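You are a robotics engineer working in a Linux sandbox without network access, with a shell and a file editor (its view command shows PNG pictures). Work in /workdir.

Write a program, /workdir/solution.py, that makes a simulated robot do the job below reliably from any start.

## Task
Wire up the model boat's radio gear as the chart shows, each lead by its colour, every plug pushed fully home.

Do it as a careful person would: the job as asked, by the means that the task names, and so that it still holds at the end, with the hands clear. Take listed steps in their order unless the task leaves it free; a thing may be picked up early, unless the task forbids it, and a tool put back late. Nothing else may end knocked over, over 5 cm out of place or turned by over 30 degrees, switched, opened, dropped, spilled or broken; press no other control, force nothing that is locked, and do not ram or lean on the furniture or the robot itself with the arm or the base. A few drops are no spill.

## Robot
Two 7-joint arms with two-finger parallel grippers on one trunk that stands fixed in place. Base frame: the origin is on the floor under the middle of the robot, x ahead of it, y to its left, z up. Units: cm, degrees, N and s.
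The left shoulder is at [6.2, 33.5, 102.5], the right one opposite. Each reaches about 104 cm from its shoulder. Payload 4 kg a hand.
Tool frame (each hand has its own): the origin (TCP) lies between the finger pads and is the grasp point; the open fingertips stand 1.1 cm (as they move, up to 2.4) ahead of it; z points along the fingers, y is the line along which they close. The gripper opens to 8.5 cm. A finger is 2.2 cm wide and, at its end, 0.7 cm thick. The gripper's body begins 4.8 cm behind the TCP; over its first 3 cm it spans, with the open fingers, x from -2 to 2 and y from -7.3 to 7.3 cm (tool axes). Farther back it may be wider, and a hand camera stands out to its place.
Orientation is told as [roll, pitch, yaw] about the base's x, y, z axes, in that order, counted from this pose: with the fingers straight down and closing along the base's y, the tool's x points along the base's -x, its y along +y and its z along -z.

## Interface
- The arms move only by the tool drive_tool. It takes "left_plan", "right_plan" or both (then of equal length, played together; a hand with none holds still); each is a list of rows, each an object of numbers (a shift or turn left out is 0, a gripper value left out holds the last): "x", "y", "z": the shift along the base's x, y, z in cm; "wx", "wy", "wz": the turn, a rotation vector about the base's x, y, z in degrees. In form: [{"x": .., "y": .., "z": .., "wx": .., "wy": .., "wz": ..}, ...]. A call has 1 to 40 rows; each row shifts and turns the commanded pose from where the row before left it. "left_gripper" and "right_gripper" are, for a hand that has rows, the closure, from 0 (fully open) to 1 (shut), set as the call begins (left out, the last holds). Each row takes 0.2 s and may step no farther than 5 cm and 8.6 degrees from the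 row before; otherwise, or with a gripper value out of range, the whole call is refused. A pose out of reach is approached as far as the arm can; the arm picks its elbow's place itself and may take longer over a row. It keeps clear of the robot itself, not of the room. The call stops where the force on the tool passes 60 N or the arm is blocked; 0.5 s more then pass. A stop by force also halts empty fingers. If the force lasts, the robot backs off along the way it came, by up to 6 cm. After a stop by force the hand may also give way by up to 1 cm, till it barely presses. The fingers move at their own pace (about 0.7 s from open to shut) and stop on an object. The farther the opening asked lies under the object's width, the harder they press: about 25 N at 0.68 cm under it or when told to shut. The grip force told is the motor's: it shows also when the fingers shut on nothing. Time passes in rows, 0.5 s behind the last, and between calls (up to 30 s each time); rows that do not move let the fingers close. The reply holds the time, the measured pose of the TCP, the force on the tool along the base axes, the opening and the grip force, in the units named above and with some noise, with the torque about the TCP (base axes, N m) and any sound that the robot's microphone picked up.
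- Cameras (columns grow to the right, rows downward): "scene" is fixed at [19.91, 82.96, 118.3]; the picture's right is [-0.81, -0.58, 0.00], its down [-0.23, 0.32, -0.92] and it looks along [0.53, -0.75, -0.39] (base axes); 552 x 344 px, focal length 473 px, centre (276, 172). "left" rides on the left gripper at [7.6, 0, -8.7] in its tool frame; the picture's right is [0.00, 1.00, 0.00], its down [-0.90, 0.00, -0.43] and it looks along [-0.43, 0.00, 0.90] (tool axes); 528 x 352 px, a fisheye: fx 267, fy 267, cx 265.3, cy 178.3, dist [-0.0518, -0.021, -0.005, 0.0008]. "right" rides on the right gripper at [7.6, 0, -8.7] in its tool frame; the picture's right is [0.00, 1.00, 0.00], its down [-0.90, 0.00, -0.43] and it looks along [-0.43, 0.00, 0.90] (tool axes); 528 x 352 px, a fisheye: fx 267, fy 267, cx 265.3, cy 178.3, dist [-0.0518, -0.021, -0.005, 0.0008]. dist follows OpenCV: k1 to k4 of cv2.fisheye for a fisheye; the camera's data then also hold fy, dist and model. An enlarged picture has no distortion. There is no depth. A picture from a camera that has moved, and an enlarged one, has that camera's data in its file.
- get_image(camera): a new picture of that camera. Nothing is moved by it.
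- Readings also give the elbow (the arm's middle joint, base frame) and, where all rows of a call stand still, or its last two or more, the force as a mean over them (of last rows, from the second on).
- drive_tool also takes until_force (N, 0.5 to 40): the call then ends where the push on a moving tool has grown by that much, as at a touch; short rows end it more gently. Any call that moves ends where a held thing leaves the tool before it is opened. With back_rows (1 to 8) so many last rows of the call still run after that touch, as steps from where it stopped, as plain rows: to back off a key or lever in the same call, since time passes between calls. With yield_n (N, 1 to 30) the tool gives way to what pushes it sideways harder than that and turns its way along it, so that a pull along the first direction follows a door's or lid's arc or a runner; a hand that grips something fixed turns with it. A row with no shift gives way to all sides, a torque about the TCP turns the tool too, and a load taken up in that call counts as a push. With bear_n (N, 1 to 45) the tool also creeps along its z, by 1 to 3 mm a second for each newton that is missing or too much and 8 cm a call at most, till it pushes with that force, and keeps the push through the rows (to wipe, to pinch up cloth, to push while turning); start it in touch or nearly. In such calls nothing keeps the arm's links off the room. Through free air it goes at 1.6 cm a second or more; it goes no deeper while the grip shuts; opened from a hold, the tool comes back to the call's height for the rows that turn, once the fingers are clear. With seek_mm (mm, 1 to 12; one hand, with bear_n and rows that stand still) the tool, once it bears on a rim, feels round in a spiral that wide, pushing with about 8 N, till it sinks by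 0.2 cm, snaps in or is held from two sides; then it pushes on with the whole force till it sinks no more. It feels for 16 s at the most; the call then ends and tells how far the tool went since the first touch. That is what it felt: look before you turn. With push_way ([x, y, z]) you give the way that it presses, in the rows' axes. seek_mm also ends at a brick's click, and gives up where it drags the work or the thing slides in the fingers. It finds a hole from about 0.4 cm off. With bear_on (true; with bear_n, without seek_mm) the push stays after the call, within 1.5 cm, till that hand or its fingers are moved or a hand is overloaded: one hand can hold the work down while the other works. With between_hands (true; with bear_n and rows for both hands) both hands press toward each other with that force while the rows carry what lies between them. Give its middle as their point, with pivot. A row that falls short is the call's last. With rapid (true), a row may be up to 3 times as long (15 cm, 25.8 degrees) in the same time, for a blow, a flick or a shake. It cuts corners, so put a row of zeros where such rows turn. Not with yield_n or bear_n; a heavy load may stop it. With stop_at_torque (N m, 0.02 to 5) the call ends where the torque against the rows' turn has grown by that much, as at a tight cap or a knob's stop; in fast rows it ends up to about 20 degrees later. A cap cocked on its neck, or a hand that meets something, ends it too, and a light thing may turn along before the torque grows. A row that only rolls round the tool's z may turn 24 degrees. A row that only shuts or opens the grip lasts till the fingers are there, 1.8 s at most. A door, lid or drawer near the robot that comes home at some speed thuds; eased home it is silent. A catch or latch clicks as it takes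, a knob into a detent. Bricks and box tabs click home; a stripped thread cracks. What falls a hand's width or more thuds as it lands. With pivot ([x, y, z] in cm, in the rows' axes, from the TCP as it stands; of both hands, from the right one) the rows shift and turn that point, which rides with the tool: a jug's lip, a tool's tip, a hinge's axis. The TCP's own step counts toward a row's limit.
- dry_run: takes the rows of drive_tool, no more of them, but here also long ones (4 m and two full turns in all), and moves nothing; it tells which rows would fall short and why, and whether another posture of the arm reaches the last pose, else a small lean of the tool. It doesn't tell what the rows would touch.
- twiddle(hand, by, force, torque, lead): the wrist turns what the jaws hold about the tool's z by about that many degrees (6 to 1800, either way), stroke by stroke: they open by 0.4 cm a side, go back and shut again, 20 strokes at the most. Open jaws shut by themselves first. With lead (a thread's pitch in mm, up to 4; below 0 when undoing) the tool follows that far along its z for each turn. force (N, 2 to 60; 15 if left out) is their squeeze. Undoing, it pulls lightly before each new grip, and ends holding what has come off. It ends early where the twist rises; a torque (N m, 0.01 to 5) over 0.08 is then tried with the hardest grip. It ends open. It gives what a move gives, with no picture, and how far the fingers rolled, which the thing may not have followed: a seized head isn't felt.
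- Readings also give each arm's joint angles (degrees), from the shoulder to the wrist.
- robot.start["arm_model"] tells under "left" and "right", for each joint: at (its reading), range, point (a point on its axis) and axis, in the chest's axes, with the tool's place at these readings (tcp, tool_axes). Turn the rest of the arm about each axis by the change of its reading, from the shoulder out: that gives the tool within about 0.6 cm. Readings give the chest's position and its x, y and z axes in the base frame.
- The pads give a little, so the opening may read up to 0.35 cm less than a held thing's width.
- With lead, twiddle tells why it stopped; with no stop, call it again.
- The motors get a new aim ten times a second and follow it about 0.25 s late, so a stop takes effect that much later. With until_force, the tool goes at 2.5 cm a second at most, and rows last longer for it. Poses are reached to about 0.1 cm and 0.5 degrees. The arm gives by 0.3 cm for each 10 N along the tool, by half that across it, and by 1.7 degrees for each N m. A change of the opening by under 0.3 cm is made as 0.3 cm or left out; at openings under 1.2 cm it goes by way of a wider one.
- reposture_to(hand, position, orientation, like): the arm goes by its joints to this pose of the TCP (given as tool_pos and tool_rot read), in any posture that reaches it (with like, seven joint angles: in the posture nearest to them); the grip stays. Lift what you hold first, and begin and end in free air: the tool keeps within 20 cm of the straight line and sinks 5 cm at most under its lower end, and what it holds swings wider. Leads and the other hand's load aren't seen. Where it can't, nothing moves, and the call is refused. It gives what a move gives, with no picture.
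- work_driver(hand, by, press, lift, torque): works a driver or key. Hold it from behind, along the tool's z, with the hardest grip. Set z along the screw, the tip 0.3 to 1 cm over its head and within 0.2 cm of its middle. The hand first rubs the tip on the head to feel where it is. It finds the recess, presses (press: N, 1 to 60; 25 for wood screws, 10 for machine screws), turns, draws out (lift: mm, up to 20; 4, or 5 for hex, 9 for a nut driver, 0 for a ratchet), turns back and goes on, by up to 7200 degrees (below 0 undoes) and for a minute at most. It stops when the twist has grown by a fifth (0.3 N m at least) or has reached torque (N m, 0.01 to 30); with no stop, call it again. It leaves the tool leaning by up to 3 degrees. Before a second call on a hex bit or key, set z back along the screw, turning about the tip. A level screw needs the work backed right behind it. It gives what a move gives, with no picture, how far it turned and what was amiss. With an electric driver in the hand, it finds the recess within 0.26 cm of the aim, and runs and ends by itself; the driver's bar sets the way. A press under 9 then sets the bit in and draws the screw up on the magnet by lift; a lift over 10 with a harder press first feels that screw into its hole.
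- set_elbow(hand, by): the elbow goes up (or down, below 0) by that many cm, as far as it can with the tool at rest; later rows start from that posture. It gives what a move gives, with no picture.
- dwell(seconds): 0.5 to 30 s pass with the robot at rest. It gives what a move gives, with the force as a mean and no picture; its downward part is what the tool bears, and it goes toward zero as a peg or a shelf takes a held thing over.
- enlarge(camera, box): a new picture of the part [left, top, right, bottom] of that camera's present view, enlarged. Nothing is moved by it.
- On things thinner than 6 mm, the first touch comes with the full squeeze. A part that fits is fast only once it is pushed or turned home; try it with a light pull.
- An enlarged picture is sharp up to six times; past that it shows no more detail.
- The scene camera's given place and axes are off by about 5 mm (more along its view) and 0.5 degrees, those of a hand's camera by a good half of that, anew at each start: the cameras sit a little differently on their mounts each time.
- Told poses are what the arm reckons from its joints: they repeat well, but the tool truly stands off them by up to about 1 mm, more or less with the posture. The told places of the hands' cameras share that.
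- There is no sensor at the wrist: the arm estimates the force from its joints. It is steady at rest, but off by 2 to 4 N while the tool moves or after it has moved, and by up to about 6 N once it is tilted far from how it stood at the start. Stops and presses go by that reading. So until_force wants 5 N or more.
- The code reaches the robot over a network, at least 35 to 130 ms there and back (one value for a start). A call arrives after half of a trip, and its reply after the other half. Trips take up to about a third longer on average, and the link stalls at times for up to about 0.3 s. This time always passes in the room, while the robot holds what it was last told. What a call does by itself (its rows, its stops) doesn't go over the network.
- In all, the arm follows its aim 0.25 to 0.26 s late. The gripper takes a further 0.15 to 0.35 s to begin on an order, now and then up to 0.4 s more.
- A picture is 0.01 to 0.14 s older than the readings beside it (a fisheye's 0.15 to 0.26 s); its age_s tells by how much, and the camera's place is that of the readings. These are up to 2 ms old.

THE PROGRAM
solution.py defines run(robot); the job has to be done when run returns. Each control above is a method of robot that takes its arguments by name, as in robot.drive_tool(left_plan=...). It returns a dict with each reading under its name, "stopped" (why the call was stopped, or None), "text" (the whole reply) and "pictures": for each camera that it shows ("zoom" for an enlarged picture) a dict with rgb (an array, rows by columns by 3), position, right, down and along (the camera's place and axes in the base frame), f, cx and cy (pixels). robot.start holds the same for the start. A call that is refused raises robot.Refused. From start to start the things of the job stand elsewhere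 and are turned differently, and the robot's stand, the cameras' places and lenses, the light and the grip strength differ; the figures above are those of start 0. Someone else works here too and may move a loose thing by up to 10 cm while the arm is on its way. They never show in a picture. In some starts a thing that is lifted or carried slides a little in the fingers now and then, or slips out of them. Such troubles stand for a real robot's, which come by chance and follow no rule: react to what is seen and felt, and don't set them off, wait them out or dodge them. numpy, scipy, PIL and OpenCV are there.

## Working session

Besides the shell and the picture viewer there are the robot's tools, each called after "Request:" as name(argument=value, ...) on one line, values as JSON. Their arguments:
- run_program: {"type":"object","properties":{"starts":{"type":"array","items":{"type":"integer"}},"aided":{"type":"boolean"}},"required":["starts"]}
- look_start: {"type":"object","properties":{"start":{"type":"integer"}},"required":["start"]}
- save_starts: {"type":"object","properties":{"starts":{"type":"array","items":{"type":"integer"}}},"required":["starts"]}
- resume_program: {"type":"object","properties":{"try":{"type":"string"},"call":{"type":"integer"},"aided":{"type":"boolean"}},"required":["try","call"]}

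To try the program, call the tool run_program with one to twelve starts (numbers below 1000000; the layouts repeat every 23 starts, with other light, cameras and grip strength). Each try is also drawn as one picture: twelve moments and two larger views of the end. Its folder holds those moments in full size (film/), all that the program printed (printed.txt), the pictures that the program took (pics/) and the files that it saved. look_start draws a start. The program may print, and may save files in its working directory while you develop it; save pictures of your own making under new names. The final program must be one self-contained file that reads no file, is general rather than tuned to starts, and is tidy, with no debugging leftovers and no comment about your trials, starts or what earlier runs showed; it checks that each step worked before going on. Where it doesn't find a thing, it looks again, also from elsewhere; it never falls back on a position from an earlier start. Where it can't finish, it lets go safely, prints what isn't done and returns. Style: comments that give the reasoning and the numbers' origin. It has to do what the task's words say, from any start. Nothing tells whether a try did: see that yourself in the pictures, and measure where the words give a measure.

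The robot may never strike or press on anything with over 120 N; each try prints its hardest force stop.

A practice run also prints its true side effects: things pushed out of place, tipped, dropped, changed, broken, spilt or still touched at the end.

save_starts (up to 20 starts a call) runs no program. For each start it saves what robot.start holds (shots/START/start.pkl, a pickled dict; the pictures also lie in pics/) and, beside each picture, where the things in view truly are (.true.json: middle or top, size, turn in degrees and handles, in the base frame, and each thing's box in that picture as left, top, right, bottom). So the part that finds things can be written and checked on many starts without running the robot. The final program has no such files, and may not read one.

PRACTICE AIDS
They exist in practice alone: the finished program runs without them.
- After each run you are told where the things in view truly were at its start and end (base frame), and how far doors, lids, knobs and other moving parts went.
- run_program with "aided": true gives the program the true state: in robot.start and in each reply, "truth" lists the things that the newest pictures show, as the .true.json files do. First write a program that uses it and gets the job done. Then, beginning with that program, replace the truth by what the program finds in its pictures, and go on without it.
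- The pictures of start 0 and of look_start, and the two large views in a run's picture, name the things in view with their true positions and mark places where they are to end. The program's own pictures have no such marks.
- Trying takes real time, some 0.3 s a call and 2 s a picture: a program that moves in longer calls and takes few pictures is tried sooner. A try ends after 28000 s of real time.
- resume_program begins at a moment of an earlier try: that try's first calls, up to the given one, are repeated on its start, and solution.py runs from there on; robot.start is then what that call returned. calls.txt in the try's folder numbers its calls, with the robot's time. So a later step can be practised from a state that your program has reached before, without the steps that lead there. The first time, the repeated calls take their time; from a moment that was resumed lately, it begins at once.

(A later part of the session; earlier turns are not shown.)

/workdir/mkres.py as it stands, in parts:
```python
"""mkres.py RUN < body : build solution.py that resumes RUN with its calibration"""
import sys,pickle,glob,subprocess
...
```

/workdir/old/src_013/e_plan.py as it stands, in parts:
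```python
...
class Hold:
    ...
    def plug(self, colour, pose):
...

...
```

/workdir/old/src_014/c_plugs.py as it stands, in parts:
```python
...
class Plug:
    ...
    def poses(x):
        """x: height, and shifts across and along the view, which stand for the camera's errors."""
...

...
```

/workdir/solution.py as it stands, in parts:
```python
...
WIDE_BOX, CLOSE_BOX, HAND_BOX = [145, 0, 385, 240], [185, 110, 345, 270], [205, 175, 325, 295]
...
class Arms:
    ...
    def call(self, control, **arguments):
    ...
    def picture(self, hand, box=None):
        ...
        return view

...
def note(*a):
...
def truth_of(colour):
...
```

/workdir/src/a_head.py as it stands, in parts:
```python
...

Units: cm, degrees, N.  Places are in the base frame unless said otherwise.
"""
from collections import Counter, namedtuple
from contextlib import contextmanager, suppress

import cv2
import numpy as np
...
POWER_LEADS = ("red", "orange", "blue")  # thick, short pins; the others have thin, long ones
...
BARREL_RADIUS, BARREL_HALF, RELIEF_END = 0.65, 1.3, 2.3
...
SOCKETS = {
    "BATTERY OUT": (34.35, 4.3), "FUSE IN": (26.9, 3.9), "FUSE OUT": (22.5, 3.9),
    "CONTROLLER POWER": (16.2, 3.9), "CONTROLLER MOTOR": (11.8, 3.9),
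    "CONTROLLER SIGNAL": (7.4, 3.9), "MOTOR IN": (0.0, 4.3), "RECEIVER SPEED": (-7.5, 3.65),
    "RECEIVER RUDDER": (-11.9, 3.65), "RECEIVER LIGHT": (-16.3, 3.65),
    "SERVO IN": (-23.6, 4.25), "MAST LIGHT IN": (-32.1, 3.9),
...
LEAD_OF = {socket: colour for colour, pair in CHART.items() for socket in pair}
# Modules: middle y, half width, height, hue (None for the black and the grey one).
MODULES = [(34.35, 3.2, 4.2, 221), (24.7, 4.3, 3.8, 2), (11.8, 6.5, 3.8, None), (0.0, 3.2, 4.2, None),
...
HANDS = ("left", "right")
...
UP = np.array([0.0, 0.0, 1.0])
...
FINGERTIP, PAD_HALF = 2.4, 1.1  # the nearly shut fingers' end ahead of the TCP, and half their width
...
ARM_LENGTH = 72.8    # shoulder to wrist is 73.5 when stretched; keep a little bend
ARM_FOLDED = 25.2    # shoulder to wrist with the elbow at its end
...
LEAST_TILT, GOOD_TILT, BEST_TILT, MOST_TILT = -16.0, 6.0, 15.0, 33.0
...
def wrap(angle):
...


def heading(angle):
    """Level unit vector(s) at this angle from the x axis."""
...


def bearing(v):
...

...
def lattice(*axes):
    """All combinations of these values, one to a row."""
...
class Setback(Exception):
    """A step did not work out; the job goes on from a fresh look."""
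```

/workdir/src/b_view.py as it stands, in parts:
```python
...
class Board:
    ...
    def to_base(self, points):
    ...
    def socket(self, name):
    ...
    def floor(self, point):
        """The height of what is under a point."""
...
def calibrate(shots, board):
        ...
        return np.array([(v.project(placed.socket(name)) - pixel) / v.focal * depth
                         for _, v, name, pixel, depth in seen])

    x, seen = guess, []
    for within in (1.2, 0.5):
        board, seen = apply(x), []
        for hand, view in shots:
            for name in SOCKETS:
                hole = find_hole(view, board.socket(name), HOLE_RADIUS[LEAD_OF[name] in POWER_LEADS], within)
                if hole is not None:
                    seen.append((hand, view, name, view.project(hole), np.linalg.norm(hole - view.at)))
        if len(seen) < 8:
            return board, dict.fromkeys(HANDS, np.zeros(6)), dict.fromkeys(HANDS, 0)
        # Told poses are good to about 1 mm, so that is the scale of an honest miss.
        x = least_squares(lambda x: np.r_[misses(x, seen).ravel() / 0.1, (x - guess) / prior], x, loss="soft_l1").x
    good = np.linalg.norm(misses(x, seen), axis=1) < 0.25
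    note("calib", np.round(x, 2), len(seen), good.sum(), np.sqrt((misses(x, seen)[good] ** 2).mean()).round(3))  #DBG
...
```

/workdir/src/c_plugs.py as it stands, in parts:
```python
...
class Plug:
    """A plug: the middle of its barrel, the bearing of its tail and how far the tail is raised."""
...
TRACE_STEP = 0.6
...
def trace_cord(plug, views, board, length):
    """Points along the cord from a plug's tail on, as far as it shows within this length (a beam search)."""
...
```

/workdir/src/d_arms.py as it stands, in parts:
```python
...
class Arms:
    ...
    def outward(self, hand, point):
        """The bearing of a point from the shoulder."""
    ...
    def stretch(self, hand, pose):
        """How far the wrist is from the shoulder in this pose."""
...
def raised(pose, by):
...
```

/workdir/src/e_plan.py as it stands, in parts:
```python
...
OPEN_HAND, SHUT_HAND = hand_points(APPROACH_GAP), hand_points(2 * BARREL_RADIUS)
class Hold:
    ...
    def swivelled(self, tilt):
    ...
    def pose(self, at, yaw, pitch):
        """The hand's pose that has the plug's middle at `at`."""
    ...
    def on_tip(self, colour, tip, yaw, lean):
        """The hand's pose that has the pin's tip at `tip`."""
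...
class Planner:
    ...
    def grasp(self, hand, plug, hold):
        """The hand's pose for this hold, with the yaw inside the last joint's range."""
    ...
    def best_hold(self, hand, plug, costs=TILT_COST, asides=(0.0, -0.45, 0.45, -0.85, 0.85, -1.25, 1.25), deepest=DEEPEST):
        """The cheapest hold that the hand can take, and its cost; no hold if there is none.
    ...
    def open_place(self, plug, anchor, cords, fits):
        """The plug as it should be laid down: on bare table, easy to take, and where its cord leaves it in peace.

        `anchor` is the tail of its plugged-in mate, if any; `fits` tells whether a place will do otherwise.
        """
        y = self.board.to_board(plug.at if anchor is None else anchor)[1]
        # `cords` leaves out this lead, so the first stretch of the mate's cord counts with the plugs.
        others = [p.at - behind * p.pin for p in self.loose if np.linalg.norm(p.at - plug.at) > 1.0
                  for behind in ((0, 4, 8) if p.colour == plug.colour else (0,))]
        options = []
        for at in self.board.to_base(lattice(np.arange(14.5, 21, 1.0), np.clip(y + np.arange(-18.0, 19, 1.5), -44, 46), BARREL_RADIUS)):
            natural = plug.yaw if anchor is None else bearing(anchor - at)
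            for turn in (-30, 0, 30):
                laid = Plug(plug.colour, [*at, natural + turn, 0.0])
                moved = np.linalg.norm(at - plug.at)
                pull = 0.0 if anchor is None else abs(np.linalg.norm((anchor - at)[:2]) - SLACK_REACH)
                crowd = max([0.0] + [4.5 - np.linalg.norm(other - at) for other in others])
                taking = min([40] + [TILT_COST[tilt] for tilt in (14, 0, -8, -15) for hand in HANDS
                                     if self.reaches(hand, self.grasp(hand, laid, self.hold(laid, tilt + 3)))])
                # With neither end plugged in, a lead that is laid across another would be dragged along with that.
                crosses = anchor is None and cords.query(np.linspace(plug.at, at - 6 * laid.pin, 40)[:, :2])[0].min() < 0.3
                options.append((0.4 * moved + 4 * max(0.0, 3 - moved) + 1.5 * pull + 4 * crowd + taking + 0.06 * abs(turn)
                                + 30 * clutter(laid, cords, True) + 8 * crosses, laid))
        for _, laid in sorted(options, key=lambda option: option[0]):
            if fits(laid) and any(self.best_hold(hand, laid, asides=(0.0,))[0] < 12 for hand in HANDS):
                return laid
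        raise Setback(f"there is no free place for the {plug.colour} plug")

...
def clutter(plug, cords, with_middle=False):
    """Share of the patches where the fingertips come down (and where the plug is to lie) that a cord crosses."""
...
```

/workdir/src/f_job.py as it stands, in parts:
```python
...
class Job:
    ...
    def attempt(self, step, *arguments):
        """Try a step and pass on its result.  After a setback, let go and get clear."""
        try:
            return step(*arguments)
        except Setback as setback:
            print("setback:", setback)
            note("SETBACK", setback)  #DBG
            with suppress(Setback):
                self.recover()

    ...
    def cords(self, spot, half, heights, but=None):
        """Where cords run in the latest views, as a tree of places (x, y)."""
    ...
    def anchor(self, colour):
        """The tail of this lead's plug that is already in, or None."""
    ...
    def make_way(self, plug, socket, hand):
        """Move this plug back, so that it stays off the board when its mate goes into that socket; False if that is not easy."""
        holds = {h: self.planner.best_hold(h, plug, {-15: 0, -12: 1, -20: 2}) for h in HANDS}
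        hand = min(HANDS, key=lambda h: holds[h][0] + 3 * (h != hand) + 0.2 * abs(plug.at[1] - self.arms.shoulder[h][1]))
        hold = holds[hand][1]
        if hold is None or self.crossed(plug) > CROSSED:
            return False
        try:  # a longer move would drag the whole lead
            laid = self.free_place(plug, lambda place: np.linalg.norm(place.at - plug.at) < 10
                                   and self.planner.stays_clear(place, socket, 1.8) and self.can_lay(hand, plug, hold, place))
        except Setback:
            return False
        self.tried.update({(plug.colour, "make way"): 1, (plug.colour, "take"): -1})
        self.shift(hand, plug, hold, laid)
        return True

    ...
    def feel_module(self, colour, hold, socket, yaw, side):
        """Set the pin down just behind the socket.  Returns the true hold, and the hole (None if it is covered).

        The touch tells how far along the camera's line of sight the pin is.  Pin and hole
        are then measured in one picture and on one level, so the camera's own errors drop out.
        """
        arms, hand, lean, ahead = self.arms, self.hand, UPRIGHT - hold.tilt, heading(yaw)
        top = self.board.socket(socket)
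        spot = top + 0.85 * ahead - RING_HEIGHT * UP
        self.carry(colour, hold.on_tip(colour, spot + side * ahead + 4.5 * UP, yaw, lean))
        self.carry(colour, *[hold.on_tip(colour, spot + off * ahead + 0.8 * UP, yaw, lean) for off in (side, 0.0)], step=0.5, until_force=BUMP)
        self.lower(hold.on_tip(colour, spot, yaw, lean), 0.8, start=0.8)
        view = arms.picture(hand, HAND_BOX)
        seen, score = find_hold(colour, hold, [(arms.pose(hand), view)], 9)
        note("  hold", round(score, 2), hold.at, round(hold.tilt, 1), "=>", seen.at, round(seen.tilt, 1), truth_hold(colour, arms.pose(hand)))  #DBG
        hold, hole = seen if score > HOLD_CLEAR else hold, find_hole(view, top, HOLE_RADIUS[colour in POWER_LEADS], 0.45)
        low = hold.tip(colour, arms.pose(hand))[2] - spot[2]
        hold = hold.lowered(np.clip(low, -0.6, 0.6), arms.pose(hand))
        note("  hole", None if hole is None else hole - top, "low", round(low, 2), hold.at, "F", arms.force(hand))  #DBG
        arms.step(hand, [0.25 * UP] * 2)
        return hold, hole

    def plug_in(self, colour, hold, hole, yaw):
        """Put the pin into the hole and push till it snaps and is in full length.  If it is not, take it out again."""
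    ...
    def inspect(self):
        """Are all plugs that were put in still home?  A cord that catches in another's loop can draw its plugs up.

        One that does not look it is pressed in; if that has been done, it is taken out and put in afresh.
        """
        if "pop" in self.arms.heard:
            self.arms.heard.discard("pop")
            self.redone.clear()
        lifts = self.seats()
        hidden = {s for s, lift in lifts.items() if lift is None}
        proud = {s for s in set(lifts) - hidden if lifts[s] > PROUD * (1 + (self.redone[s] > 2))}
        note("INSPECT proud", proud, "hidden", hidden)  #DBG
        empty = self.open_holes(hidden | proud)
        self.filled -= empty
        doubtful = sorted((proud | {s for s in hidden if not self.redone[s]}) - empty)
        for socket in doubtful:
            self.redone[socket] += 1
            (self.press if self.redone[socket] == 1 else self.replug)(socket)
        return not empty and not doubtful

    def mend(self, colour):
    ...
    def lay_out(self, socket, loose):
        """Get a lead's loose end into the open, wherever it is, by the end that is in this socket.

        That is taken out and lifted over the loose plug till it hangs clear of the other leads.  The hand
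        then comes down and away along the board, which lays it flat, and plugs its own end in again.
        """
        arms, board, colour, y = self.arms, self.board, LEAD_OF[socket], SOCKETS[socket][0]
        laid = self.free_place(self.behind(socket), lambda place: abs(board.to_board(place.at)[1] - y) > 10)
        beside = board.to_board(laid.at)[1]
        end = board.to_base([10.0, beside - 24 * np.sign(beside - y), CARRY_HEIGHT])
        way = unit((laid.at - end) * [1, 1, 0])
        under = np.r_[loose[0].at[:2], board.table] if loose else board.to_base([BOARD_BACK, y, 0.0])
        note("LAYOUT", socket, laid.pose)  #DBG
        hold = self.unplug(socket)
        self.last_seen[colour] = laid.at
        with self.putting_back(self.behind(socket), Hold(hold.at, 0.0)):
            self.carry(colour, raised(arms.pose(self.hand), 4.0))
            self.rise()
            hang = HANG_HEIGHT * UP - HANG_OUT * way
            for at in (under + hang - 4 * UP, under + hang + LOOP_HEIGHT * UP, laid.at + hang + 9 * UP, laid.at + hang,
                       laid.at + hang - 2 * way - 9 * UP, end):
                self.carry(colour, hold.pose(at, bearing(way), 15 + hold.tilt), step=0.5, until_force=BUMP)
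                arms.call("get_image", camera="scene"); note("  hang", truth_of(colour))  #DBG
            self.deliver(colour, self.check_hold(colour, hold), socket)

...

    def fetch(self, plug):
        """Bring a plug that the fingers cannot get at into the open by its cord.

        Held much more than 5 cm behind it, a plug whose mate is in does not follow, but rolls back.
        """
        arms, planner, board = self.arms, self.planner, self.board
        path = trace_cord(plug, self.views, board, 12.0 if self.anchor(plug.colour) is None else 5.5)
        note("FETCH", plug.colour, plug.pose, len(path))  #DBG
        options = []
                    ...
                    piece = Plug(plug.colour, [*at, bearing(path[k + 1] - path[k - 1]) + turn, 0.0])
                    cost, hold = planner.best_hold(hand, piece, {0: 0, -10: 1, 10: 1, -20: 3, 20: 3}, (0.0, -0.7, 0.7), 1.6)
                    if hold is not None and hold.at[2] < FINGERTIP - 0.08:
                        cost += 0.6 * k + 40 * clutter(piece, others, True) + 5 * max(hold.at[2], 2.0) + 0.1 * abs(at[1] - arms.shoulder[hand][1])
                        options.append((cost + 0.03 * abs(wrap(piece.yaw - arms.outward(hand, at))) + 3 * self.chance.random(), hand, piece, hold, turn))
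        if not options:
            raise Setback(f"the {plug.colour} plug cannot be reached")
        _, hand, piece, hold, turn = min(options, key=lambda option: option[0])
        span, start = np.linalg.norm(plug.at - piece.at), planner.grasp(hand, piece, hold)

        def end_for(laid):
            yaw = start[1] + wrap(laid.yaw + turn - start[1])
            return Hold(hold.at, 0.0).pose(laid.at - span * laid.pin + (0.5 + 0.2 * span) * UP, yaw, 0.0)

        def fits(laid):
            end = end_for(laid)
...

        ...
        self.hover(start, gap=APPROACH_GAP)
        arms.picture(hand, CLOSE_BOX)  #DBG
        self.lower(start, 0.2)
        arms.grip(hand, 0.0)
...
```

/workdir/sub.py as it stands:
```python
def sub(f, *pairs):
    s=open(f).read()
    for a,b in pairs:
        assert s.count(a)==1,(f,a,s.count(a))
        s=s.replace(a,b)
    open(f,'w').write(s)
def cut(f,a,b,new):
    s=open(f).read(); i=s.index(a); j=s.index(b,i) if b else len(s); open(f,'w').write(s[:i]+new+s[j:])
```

```bash
cd /workdir && python3 v/stall.py 031 | grep start; for r in 70 47 57; do echo == $r; grep -v '^  <' runs/031_start$r/log.txt | grep -v "^\[[0-9]*\]    \(red\|orange\|blue\|yellow\|green\|white\) " | grep -v option | grep -B7 "trouble: the .* \(does not go\|slipped\)" | sed 's/   */ /g' | cut -c1-120; done; grep -h "seats" runs/031_start57/log.txt | cut -c1-250
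```

```text
031_start47 548 BATTERY OUT left  2nd -0.87
031_start66 219 MOTOR IN left  2nd -0.76 -0.76 -0.80
031_start67 278 FUSE IN left  1st -0.85
031_start67 399 SERVO IN right  1st -1.05 -1.09 -1.49*
031_start67 437 RECEIVER RUDDER right  2nd -0.97 -1.06 -1.45*
031_start67 487 RECEIVER SPEED right  1st -1.08 -1.11 -1.48*
031_start67 699 MAST LIGHT IN right  2nd -1.04 -1.07 -1.48*
031_start70 678 CONTROLLER POWER left  2nd -1.00
== 70
[444] touch 0.04
[448] hold 0.47 [-0.45 -0. 1.73] 14.4 => [-0. 0.06 1.62] -0.7 
[450] hold 0.44 [-0.45 -0. 1.73] 14.4 => [0.01 0.05 1.62] -0.6 
[452] hold 0.43 [-0.45 -0. 1.73] 14.4 => [0.01 0.05 1.62] -0.6 
[453] wall [ 4.2 33.45 3.2 ] 0 46
[464] swivel 2.04 -0.21 [ 9.7 -1.2 2.8]
[466] hold 0.47 [0.01 0.05 1.62] 15.0 => [0.04 0.03 1.62] 20.0 
[467] trouble: the red plug does not go into BATTERY OUT
--
[678] hole [-0.04 -0.04 0. ] low 0.04 [-0.51 0.06 2.26] F [-0.4 0.3 0. ]
[682] first [-0.03 0. -0.06] 
[683] seek [-0.34 0.01 -0.65] 89.9 set() 
[684] push set() [-0.43 -0.02 -1. ] 90.2
[689] hold 0.62 [-0.51 0.06 2.26] 13.2 => [0.21 0.08 2.08] 23.1 
[691] hold 0.58 [-0.51 0.06 2.26] 13.2 => [0.21 0.06 2.07] 23.0 
[693] hold 0.58 [-0.51 0.06 2.26] 13.2 => [0.22 0.06 2.07] 23.1 
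[693] trouble: the orange plug does not go into CONTROLLER POWER
== 47
[91] hole [0.03 0.12 0. ] low 0.12 [-0.54 0.04 2.05] F [-0.1 2.6 1.1]
[95] first [ 0.06 -0.01 -0.25] 
[96] push {'snap'} [ 0.1 0.12 -1.03] 90.2
[118] CONNECT blue MOTOR IN left [69.83 5.48 74.79 72.68 -5.63] 22 []
[121] close 0.85 [ 0.06 0.1 -0. -1.2 0. ]
[127] touch 0.37
[131] hold 0.48 [-0.25 -0. 2.58] 22.0 => [-0.43 -0. 2.7 ] 25.7 
[132] trouble: the blue plug does not go into MOTOR IN
--
[176] push {'snap'} [ 0.03 0.13 -1.03] 90.7
[188] CONNECT yellow RECEIVER SPEED right [ 82.34 -13.46 75.48 332.01 32.91] 14 []
[191] close 0.9 [ 0.07 -0.14 0. 2.57 -0. ]
[193] touch 0.06
[197] hold 0.31 [-0.52 -0. 1.74] 13.9 => [-1.41 0.11 2.36] 28.4 
[199] hold 0.31 [-0.52 -0. 1.74] 13.9 => [-1.49 0.1 2.42] 28.7 
[201] hold 0.31 [-0.52 -0. 1.74] 13.9 => [-1.48 0.1 2.42] 28.8 
[206] trouble: the yellow plug slipped out
== 57
[292] touch -0.01
[296] hold 0.63 [-0.4 0. 1.99] -12.3 => [-0.44 -0. 1.98] -13.2 
[297] wall [ 4.2 26.9 2.8] 0 58
[308] swivel 2.19 -0.35 [ 5.5 -0.6 5.1]
[310] hold 0.54 [-0.44 -0. 2.15] 8.8 => [ 0.22 -0.01 2. ] 26.3 
[312] hold 0.51 [-0.44 -0. 2.15] 8.8 => [ 0.21 -0.01 2. ] 26.2 
[314] hold 0.49 [-0.44 -0. 2.15] 8.8 => [ 0.23 -0. 1.99] 26.3 
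[315] trouble: the red plug does not go into FUSE IN
[927]   seats left {'BATTERY OUT': (0.18, 0.38), 'FUSE IN': (0.12, 0.39), 'FUSE OUT': (0.12, 0.46), 'CONTROLLER POWER': (0.09, 0.53), 'CONTROLLER MOTOR': (0.12, 0.58)}
[946]   seats right {'MAST LIGHT IN': (-0.09, 0.52), 'SERVO IN': (-0.09, 0.46), 'RECEIVER LIGHT': (-0.06, 0.54), 'RECEIVER RUDDER': (-0.09, 0.56), 'RECEIVER SPEED': (-0.09, 0.51), 'MOTOR IN': (-0.12, 0.48), 'CONTROLLER SIGNAL': (-0.06, 0.39)}
```

```bash
cd /workdir && python3 pv.py 4 300 031_start57 914 917 920 923 && ls runs/031_start57/film | tail -4 && python3 -c "
import cv2,glob,numpy as np
f=sorted(glob.glob('runs/031_start57/film/*.png')); print(f[-3:],[cv2.imread(x).shape for x in f[-3:]])"
```

```text
08_1185s.png
09_1467s.png
10_1579s.png
11_1744s.png
['runs/031_start57/film/09_1467s.png', 'runs/031_start57/film/10_1579s.png', 'runs/031_start57/film/11_1744s.png'] [(400, 640, 3), (400, 640, 3), (400, 640, 3)]
```

View /workdir/v/a.png

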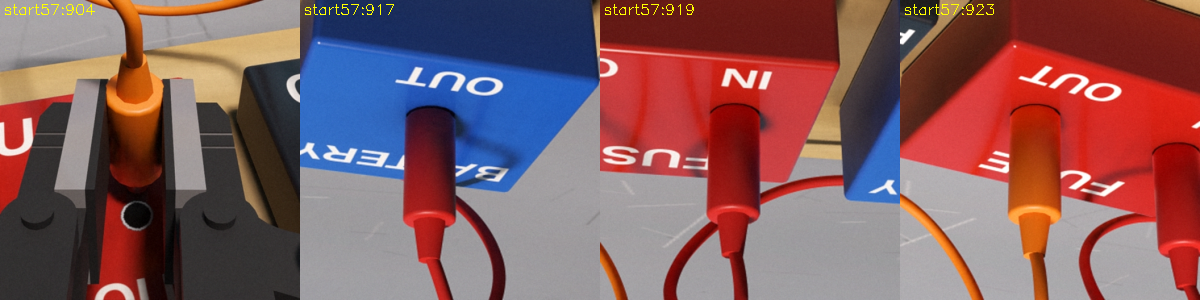

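View /workdir/runs/031_start57/film.png

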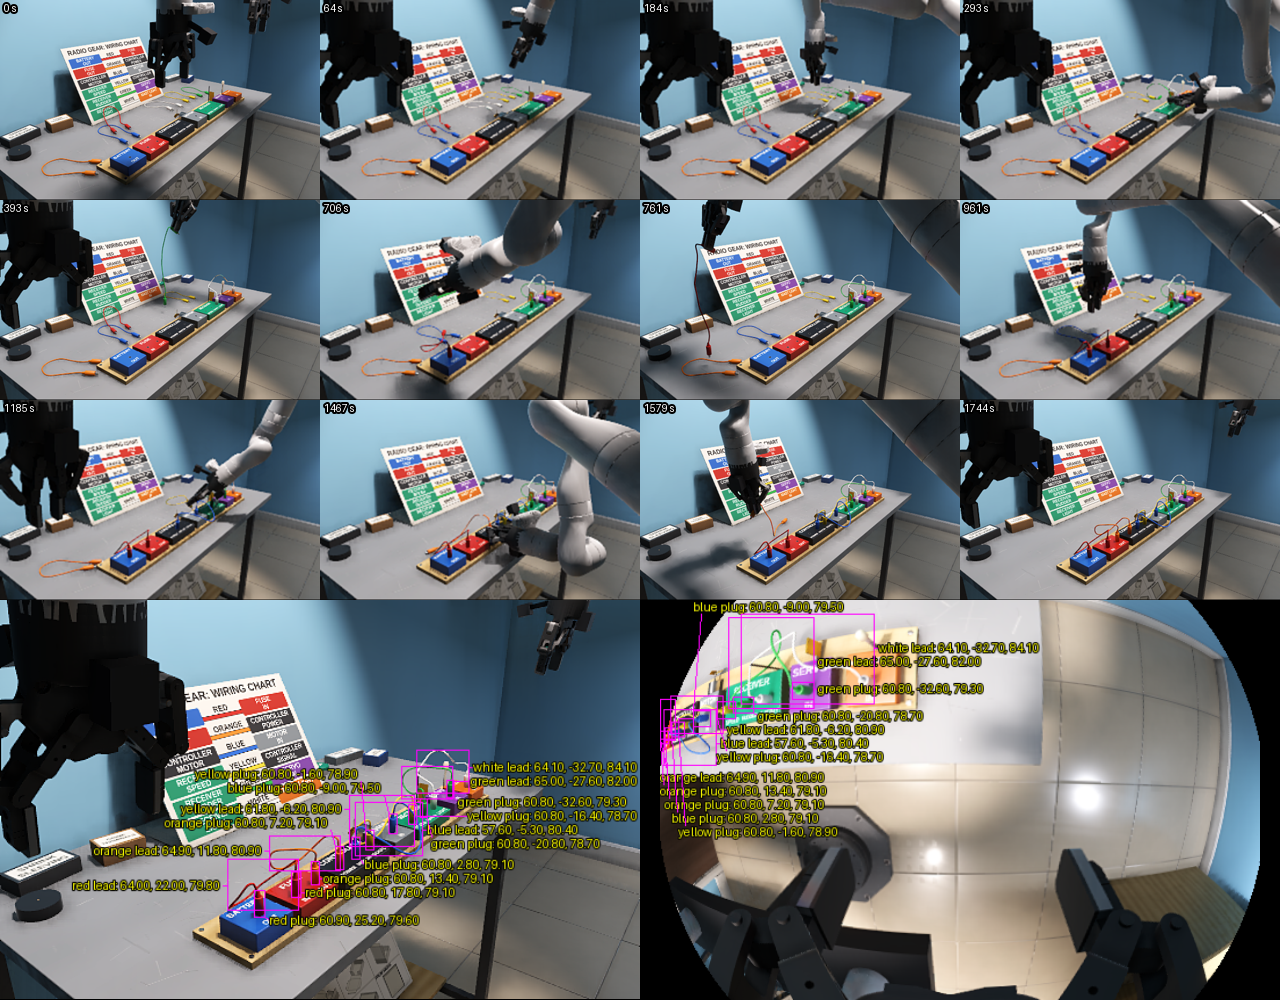

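```bash
cd /workdir && cp -r src old/src_031 && python3 - <<'EOF'
from sub import *
sub('src/f_job.py',
('''                arms.call("get_image", camera="scene"); note("  hang", truth_of(colour))  #DBG
''',''),
('''        arms.picture(hand, CLOSE_BOX)  #DBG
''',''),
('''        except Setback as setback:
            print("setback:", setback)''','''        except (Setback, ValueError, cv2.error) as setback:  # the last two: a picture from which nothing can be measured
            print("setback:", setback)'''),
('''        except Setback as setback:
            note("  trouble:", setback)  #DBG
''','''        except Setback:
            note("  trouble:", __import__("sys").exc_info()[1])  #DBG
'''))
EOF
cat > final.sh <<'EOF'
#!/bin/bash
cat src/[a-s]_*.py src/t_run.py | grep -v '#DBG' | python3 -c "
import sys,re
s=sys.stdin.read()
s=re.sub(r'\n+(# -{20,} [a-z ]+)\n+',r'\n\n\n\1\n\n',s)
s=re.sub(r'\n{4,}','\n\n\n',s)
s=re.sub(r'([^\n-][^\n]*[^a-z\n][^\n]*)\n\n(def run)',r'\1\n\n\n\2',s)
open('solution.py','w').write(s)"
EOF
chmod +x final.sh; ./final.sh; cat > lint.py <<'EOF'
import ast,builtins,collections
src=open('solution.py').read(); t=ast.parse(src)
loads=collections.Counter(n.id for n in ast.walk(t) if isinstance(n,ast.Name) and isinstance(n.ctx,ast.Load))
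attrs=collections.Counter(n.attr for n in ast.walk(t) if isinstance(n,ast.Attribute) and isinstance(n.ctx,ast.Load))
glob=set()
for n in t.body:
    if isinstance(n,(ast.Import,ast.ImportFrom)): names=[a.asname or a.name for a in n.names]
    elif isinstance(n,(ast.FunctionDef,ast.ClassDef)): names=[n.name]
    elif isinstance(n,ast.Assign): names=[x.id for x in ast.walk(n) if isinstance(x,ast.Name) and isinstance(x.ctx,ast.Store)]
    else: names=[]
    glob|=set(names)
    for x in names:
        if not loads[x]: print('unused global',x)
for c in ast.walk(t):
    if isinstance(c,ast.ClassDef):
        for f in c.body:
            if isinstance(f,ast.FunctionDef) and not attrs[f.name] and f.name!='__init__': print('unused method',f.name)
    if isinstance(c,ast.Attribute) and isinstance(c.ctx,ast.Store) and not attrs[c.attr]: print('unused attr',c.attr)
tops=[f for n in t.body for f in ([n] if isinstance(n,ast.FunctionDef) else n.body if isinstance(n,ast.ClassDef) else []) if isinstance(f,ast.FunctionDef)]
for f in tops:
    st={n.id for n in ast.walk(f) if isinstance(n,ast.Name) and isinstance(n.ctx,ast.Store)}|{n.arg for n in ast.walk(f) if isinstance(n,ast.arg)}|{n.name for n in ast.walk(f) if isinstance(n,(ast.FunctionDef,ast.ExceptHandler)) and n is not f and n.name}
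    ld={n.id for n in ast.walk(f) if isinstance(n,ast.Name) and isinstance(n.ctx,ast.Load)}
    for x in st-ld-{'_','self'}: print('unused local',f.name,x)
    for x in ld-st-glob-set(dir(builtins)): print('UNDEFINED',f.name,x)
    if f.end_lineno-f.lineno>40: print('long',f.name,f.end_lineno-f.lineno)
L=src.split('\n'); print(len(L),'lines; over 130:',sum(len(l)>130 for l in L),'over 140:',sum(len(l)>140 for l in L), max(map(len,L)))
EOF
python3 lint.py; grep -n "note(\|keep(\|trace(\|DBG\|truth" solution.py; tail -18 solution.py; grep -n -B3 -A2 '^# -----' solution.py | head -60
```

```text
unused global _
unused global run
long fetch 47
1834 lines; over 130: 22 over 140: 10 153
    height = plug.at[2] - error
    tilt = np.radians(abs(plug.pitch) if abs(plug.pitch) > 5 else 0.0)
    length = BARREL_HALF + PIN_LENGTH[plug.colour in POWER_LEADS]
    rest = board.floor(plug.at + 0.5 * UP) + max(BARREL_RADIUS * np.cos(tilt) + BARREL_HALF * np.sin(tilt), length * np.sin(tilt))
    pose = [*plug.at[:2], rest if height < rest + 0.25 else height, plug.yaw, plug.pitch if tilt else 0.0]
    return Plug(plug.colour, pose, plug.score)


def run(robot):
    job = Job(robot)
    job.attempt(job.wire)
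    if job.planner is not None:
        job.attempt(job.park, HANDS)
    for colour in CHART:
        for socket in job.missing(colour):
            print(f"not done: the {colour} lead is not plugged into {socket}")
    if len(job.filled) == len(SOCKETS) and not job.checked:
        print("not done: not every plug could be seen to be fully home")
16-from scipy.spatial.transform import Rotation
17-
18-
19:# ---------------------------------------------------------------- the gear
20-
21-# The wiring chart, row by row.
--
82-HOLE_RADIUS = {True: 0.325, False: 0.235}  # to the bright ring; power, signal
83-
84-
85:# ---------------------------------------------------------------- the hand
86-
87-HANDS = ("left", "right")
--
160-    """A step did not work out; the job goes on from a fresh look."""
161-
162-
163:# ---------------------------------------------------------------- pictures
164-
165-class View:
--
356-    return apply(x), dict(zip(HANDS, x[4:].reshape(2, 6))), counts
357-
358-
359:# ---------------------------------------------------------------- finding plugs
360-
361-class Plug:
--
639-    return lift[scores.argmax()], scores.max()
640-
641-
642:# ---------------------------------------------------------------- moving
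643-
644-class Arms:
--
829-    return pose[0] - by * tool_axes(*pose[1:])[:, 2], pose[1], pose[2]
830-
831-
832:# ---------------------------------------------------------------- planning
833-
834-def hand_points(gap):
--
1044-    return np.mean(cords.query(spots[:, :2])[0] < 0.33)
1045-
1046-
1047:# ---------------------------------------------------------------- the job
1048-
1049-# A way to take a plug to a socket.  `crossed`: share of cord under the fingertips; `too_far`: it has to be brought
```

```bash
cd /workdir && awk 'length>132 {print NR": "$0}' solution.py
```

```text
37: PIN_RIMS = {True: ((2.14, 0.27), (2.27, 0.2)), False: ((2.57, 0.16), (2.77, 0.05))}  # place and radius where its taper begins and ends
593:     inner = [(-1.24, 0.63, (-30, -50, -70, -90, -110, -130, -150)), (-1.33, 0.38, (-50, -90, -130)), (-RELIEF_END, 0.24, (-50, -90, -130))]
613:         return np.mean([edge_share(np.c_[at + in_tool(x) @ tool_axes(yaw, lean).T, np.full(len(x), yaw), lean + x[:, 3]], colour, view, blur)
619:     trials = lattice(0.04 * np.arange(-leeway, leeway + 1, 2), np.arange(-0.24, 0.25, 0.08), 0.0, hold.tilt + np.arange(-leeway, leeway + 1, 3))
678:         self.heard |= {sound for line in reply["text"].splitlines() if line.startswith("heard:") for sound in ("snap", "pop") if sound in line}
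785:             self.call("reposture_to", hand=hand, position=list(pose[0] - self.offsets[hand]), orientation=list(turn.as_euler("xyz", degrees=True)),
947:                     room = min(room, self.room(raised(self.grasp(hand, plug, self.hold(plug, tilt, np.sign(aside) * 0.45)), 1.2), plug))
967:                     places += [(abs(y - near) + 0.1 * abs(yaw - 0.6 * self.arms.outward(hand, tip)) + 0.04 * (lean + hold.tilt - 46) ** 2,
968:                                 tip, self.board.yaw + yaw, lean) for yaw in (-18, 0, 18) for lean in (40, 46, 52, 58) if lean + hold.tilt > 31]
973:             poses = [hold.on_tip(colour, tip + 1.2 * heading(yaw), yaw, lean), hold.swivelled(BEST_TILT + 6).on_tip(colour, tip, yaw, lean)]
974:             if ARM_FOLDED + 1 < self.arms.stretch(hand, raised(poses[1], 3.0)) and self.arms.stretch(hand, poses[0]) < ARM_LENGTH - 1:
1006:         for at in self.board.to_base(lattice(np.arange(14.5, 21, 1.0), np.clip(y + np.arange(-18.0, 19, 1.5), -44, 46), BARREL_RADIUS)):
1164:         # An arm's small errors of angle make all that it sees up to 0.4 cm too high or too low.  Plugs that lie flat tell by how much.
1354:                     if (hole is not None or len(sides) < 2) and self.plug_in(colour, hold, board.socket(socket) if hole is None else hole, yaw):
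1486:         self.carry(colour, *[hold.on_tip(colour, spot + off * ahead + 0.8 * UP, yaw, lean) for off in (side, 0.0)], step=0.5, until_force=BUMP)
1562:                 shown.update(s for s in group if find_hole(view, self.board.socket(s), HOLE_RADIUS[LEAD_OF[s] in POWER_LEADS], 0.2) is not None)
1754:                         cost += 0.6 * k + 40 * clutter(piece, others, True) + 5 * max(hold.at[2], 2.0) + 0.1 * abs(at[1] - arms.shoulder[hand][1])
1755:                         options.append((cost + 0.03 * abs(wrap(piece.yaw - arms.outward(hand, at))) + 3 * self.chance.random(), hand, piece, hold, turn))
```

```bash
cd /workdir && python3 - <<'EOF'
from sub import *
sub('src/a_head.py',
('PIN_RIMS = {True: ((2.14, 0.27), (2.27, 0.2)), False: ((2.57, 0.16), (2.77, 0.05))}  # place and radius where its taper begins and ends',
 '# Where the pin\'s taper begins and ends: distance from the barrel\'s middle, radius.\nPIN_RIMS = {True: ((2.14, 0.27), (2.27, 0.2)), False: ((2.57, 0.16), (2.77, 0.05))}'),
('''Units: cm, degrees, N.  Places are in the base frame unless said otherwise.
''','''For each plug: find it in three views, grasp it, turn it in the pads against a module's
back if the arm could not take it at a good tilt, touch the pin down beside the socket to
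measure both in one picture, and push till it snaps.  At the end every plug is looked at.

Units: cm, degrees, N.  Places are in the base frame unless said otherwise.  Choices are
made by costs, weighed by judgement: 5 is about one extra step, 30 a likely failure.
'''),
('''# Modules: middle y''','''HOLE_RADIUS = {s: 0.325 if LEAD_OF[s] in POWER_LEADS else 0.235 for s in SOCKETS}  # to the bright ring
# Modules: middle y'''),
('''HOLE_RADIUS = {True: 0.325, False: 0.235}  # to the bright ring; power, signal
''',''))
sub('src/b_view.py',
('HOLE_RADIUS[LEAD_OF[name] in POWER_LEADS]','HOLE_RADIUS[name]'))
sub('src/c_plugs.py',
('''    inner = [(-1.24, 0.63, (-30, -50, -70, -90, -110, -130, -150)), (-1.33, 0.38, (-50, -90, -130)), (-RELIEF_END''','''    inner = [(-1.24, 0.63, (-30, -50, -70, -90, -110, -130, -150)),
             (-1.33, 0.38, (-50, -90, -130)), (-RELIEF_END'''),
('''np.full(len(x), yaw), lean + x[:, 3]], colour, view, blur)
                        for''','''np.full(len(x), yaw), lean + x[:, 3]],
                                   colour, view, blur) for'''),
('''np.arange(-0.24, 0.25, 0.08), 0.0, hold.tilt''','''np.arange(-0.24, 0.25, 0.08), 0.0,
                     hold.tilt'''))
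sub('src/d_arms.py',
('''        self.heard |= {sound for line in reply["text"].splitlines() if line.startswith("heard:") for sound in ("snap", "pop") if sound in line}
''','''        for line in reply["text"].splitlines():  # a plug snaps as it latches, and pops as it comes loose
            self.heard |= {sound for sound in ("snap", "pop") if line.startswith("heard:") and sound in line}
'''),
('''position=list(pose[0] - self.offsets[hand]), orientation''','''position=list(pose[0] - self.offsets[hand]),
                      orientation'''))
sub('src/e_plan.py',
('''                    room = min(room, self.room(raised(self.grasp(hand, plug, self.hold(plug, tilt, np.sign(aside) * 0.45)), 1.2), plug))
''','''                    beside = self.grasp(hand, plug, self.hold(plug, tilt, np.sign(aside) * 0.45))
                    room = min(room, self.room(raised(beside, 1.2), plug))
'''),
('''                    places += [(abs(y - near) + 0.1 * abs(yaw - 0.6 * self.arms.outward(hand, tip)) + 0.04 * (lean + hold.tilt - 46) ** 2,
                                tip, self.board.yaw + yaw, lean) for yaw in (-18, 0, 18) for lean in (40, 46, 52, 58) if lean + hold.tilt > 31]
''','''                    easy_yaw = 0.6 * self.arms.outward(hand, tip)
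                    places += [(abs(y - near) + 0.1 * abs(yaw - easy_yaw) + 0.04 * (lean + hold.tilt - 46) ** 2,
                                tip, self.board.yaw + yaw, lean)
                               for yaw in (-18, 0, 18) for lean in (40, 46, 52, 58) if lean + hold.tilt > 31]
'''),
('''            poses = [hold.on_tip(colour, tip + 1.2 * heading(yaw), yaw, lean), hold.swivelled(BEST_TILT + 6).on_tip(colour, tip, yaw, lean)]
            if ARM_FOLDED + 1 < self.arms.stretch(hand, raised(poses[1], 3.0)) and self.arms.stretch(hand, poses[0]) < ARM_LENGTH - 1:
                room = min(self.room(raised(pose, -0.2), points=SHUT_HAND) for pose in poses)
''','''            first = hold.on_tip(colour, tip + 1.2 * heading(yaw), yaw, lean)
            last = hold.swivelled(BEST_TILT + 6).on_tip(colour, tip, yaw, lean)
            if ARM_FOLDED + 1 < self.arms.stretch(hand, raised(last, 3.0)) and self.arms.stretch(hand, first) < ARM_LENGTH - 1:
                room = min(self.room(raised(pose, -0.2), points=SHUT_HAND) for pose in (first, last))
'''),
('''        options = []
        for at in self.board.to_base(lattice(np.arange(14.5, 21, 1.0), np.clip(y + np.arange(-18.0, 19, 1.5), -44, 46), BARREL_RADIUS)):
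''','''        places = lattice(np.arange(14.5, 21, 1.0), np.clip(y + np.arange(-18.0, 19, 1.5), -44, 46), BARREL_RADIUS)
        options = []
        for at in self.board.to_base(places):
'''))
sub('src/f_job.py',
('''too high or too low.  Plugs that lie flat''','''too high or too low.
        # Plugs that lie flat'''),
('''                    if (hole is not None or len(sides) < 2) and self.plug_in(colour, hold, board.socket(socket) if hole is None else hole, yaw):
''','''                    if hole is None and len(sides) < 2:  # it does not show from any side: go by the board's measures
                        hole = board.socket(socket)
                    if hole is not None and self.plug_in(colour, hold, hole, yaw):
'''),
('''for off in (side, 0.0)], step=0.5''','''for off in (side, 0.0)],
                   step=0.5'''),
('HOLE_RADIUS[LEAD_OF[s] in POWER_LEADS]','HOLE_RADIUS[s]'),
('HOLE_RADIUS[colour in POWER_LEADS]','HOLE_RADIUS[socket]'),
('''        return not empty and not doubtful
''','''        return not empty and not doubtful and "pop" not in self.arms.heard
'''))
cut('src/f_job.py','    def fetch(self, plug):','        span, start =','''    def best_pinch(self, plug):
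        """Where to take this plug's cord: the hand, that piece of cord, the hold, and its turn from the plug's own bearing.

        Held much more than 5 cm behind it, a plug whose mate is in does not follow, but rolls back.
        """
        arms, board = self.arms, self.board
        path = trace_cord(plug, self.views, board, 12.0 if self.anchor(plug.colour) is None else 5.5)
        note("FETCH", plug.colour, plug.pose, len(path))  #DBG
        options = []
        for k in range(2, len(path) - 1):
            if abs(path[k + 1, 2] - path[k - 1, 2]) > 1.5 * TRACE_STEP:  # too steep to be taken from above
                continue
            at = np.r_[path[k, :2], max(path[k, 2], board.floor(path[k] + 0.3 * UP) + 0.15)]
            others = self.cords(at, 3.0, at[2] + np.arange(-1.0, 3.0, 0.5), plug.colour)
            for hand, turn in product(HANDS, (0, 180)):
                piece = Plug(plug.colour, [*at, bearing(path[k + 1] - path[k - 1]) + turn, 0.0])
                cost, hold = self.planner.best_hold(hand, piece, {0: 0, -10: 1, 10: 1, -20: 3, 20: 3}, (0.0, -0.7, 0.7), 1.6)
                if hold is not None and hold.at[2] < FINGERTIP - 0.08:
                    cost += 0.6 * k + 40 * clutter(piece, others, True) + 5 * max(hold.at[2], 2.0)
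                    cost += 0.1 * abs(at[1] - arms.shoulder[hand][1]) + 0.03 * abs(wrap(piece.yaw - arms.outward(hand, at)))
                    options.append((cost + 3 * self.chance.random(), hand, piece, hold, turn))
        if not options:
            raise Setback(f"the {plug.colour} plug cannot be reached")
        return min(options, key=lambda option: option[0])[1:]

    def fetch(self, plug):
        """Bring a plug that the fingers cannot get at into the open by its cord."""
        arms, planner, board = self.arms, self.planner, self.board
        hand, piece, hold, turn = self.best_pinch(plug)
''')
sub('src/a_head.py',('from contextlib import contextmanager, suppress\n','from contextlib import contextmanager, suppress\nfrom itertools import product\n'))
EOF
./final.sh; python3 lint.py; ./build.sh src/t_run.py; grep -n "HOLE_RADIUS" solution.py | cut -c1-150
```

```text
unused global _
unused global run
1859 lines; over 130: 4 over 140: 0 132
75:HOLE_RADIUS = {s: 0.325 if LEAD_OF[s] in POWER_LEADS else 0.235 for s in SOCKETS}  # to the bright ring
352:                hole = find_hole(view, board.socket(name), HOLE_RADIUS[name], within)
1531:        hold, hole = seen if score > HOLD_CLEAR else hold, find_hole(view, top, HOLE_RADIUS[socket], 0.45)
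1607:                shown.update(s for s in group if find_hole(view, self.board.socket(s), HOLE_RADIUS[s], 0.2) is not None)
```

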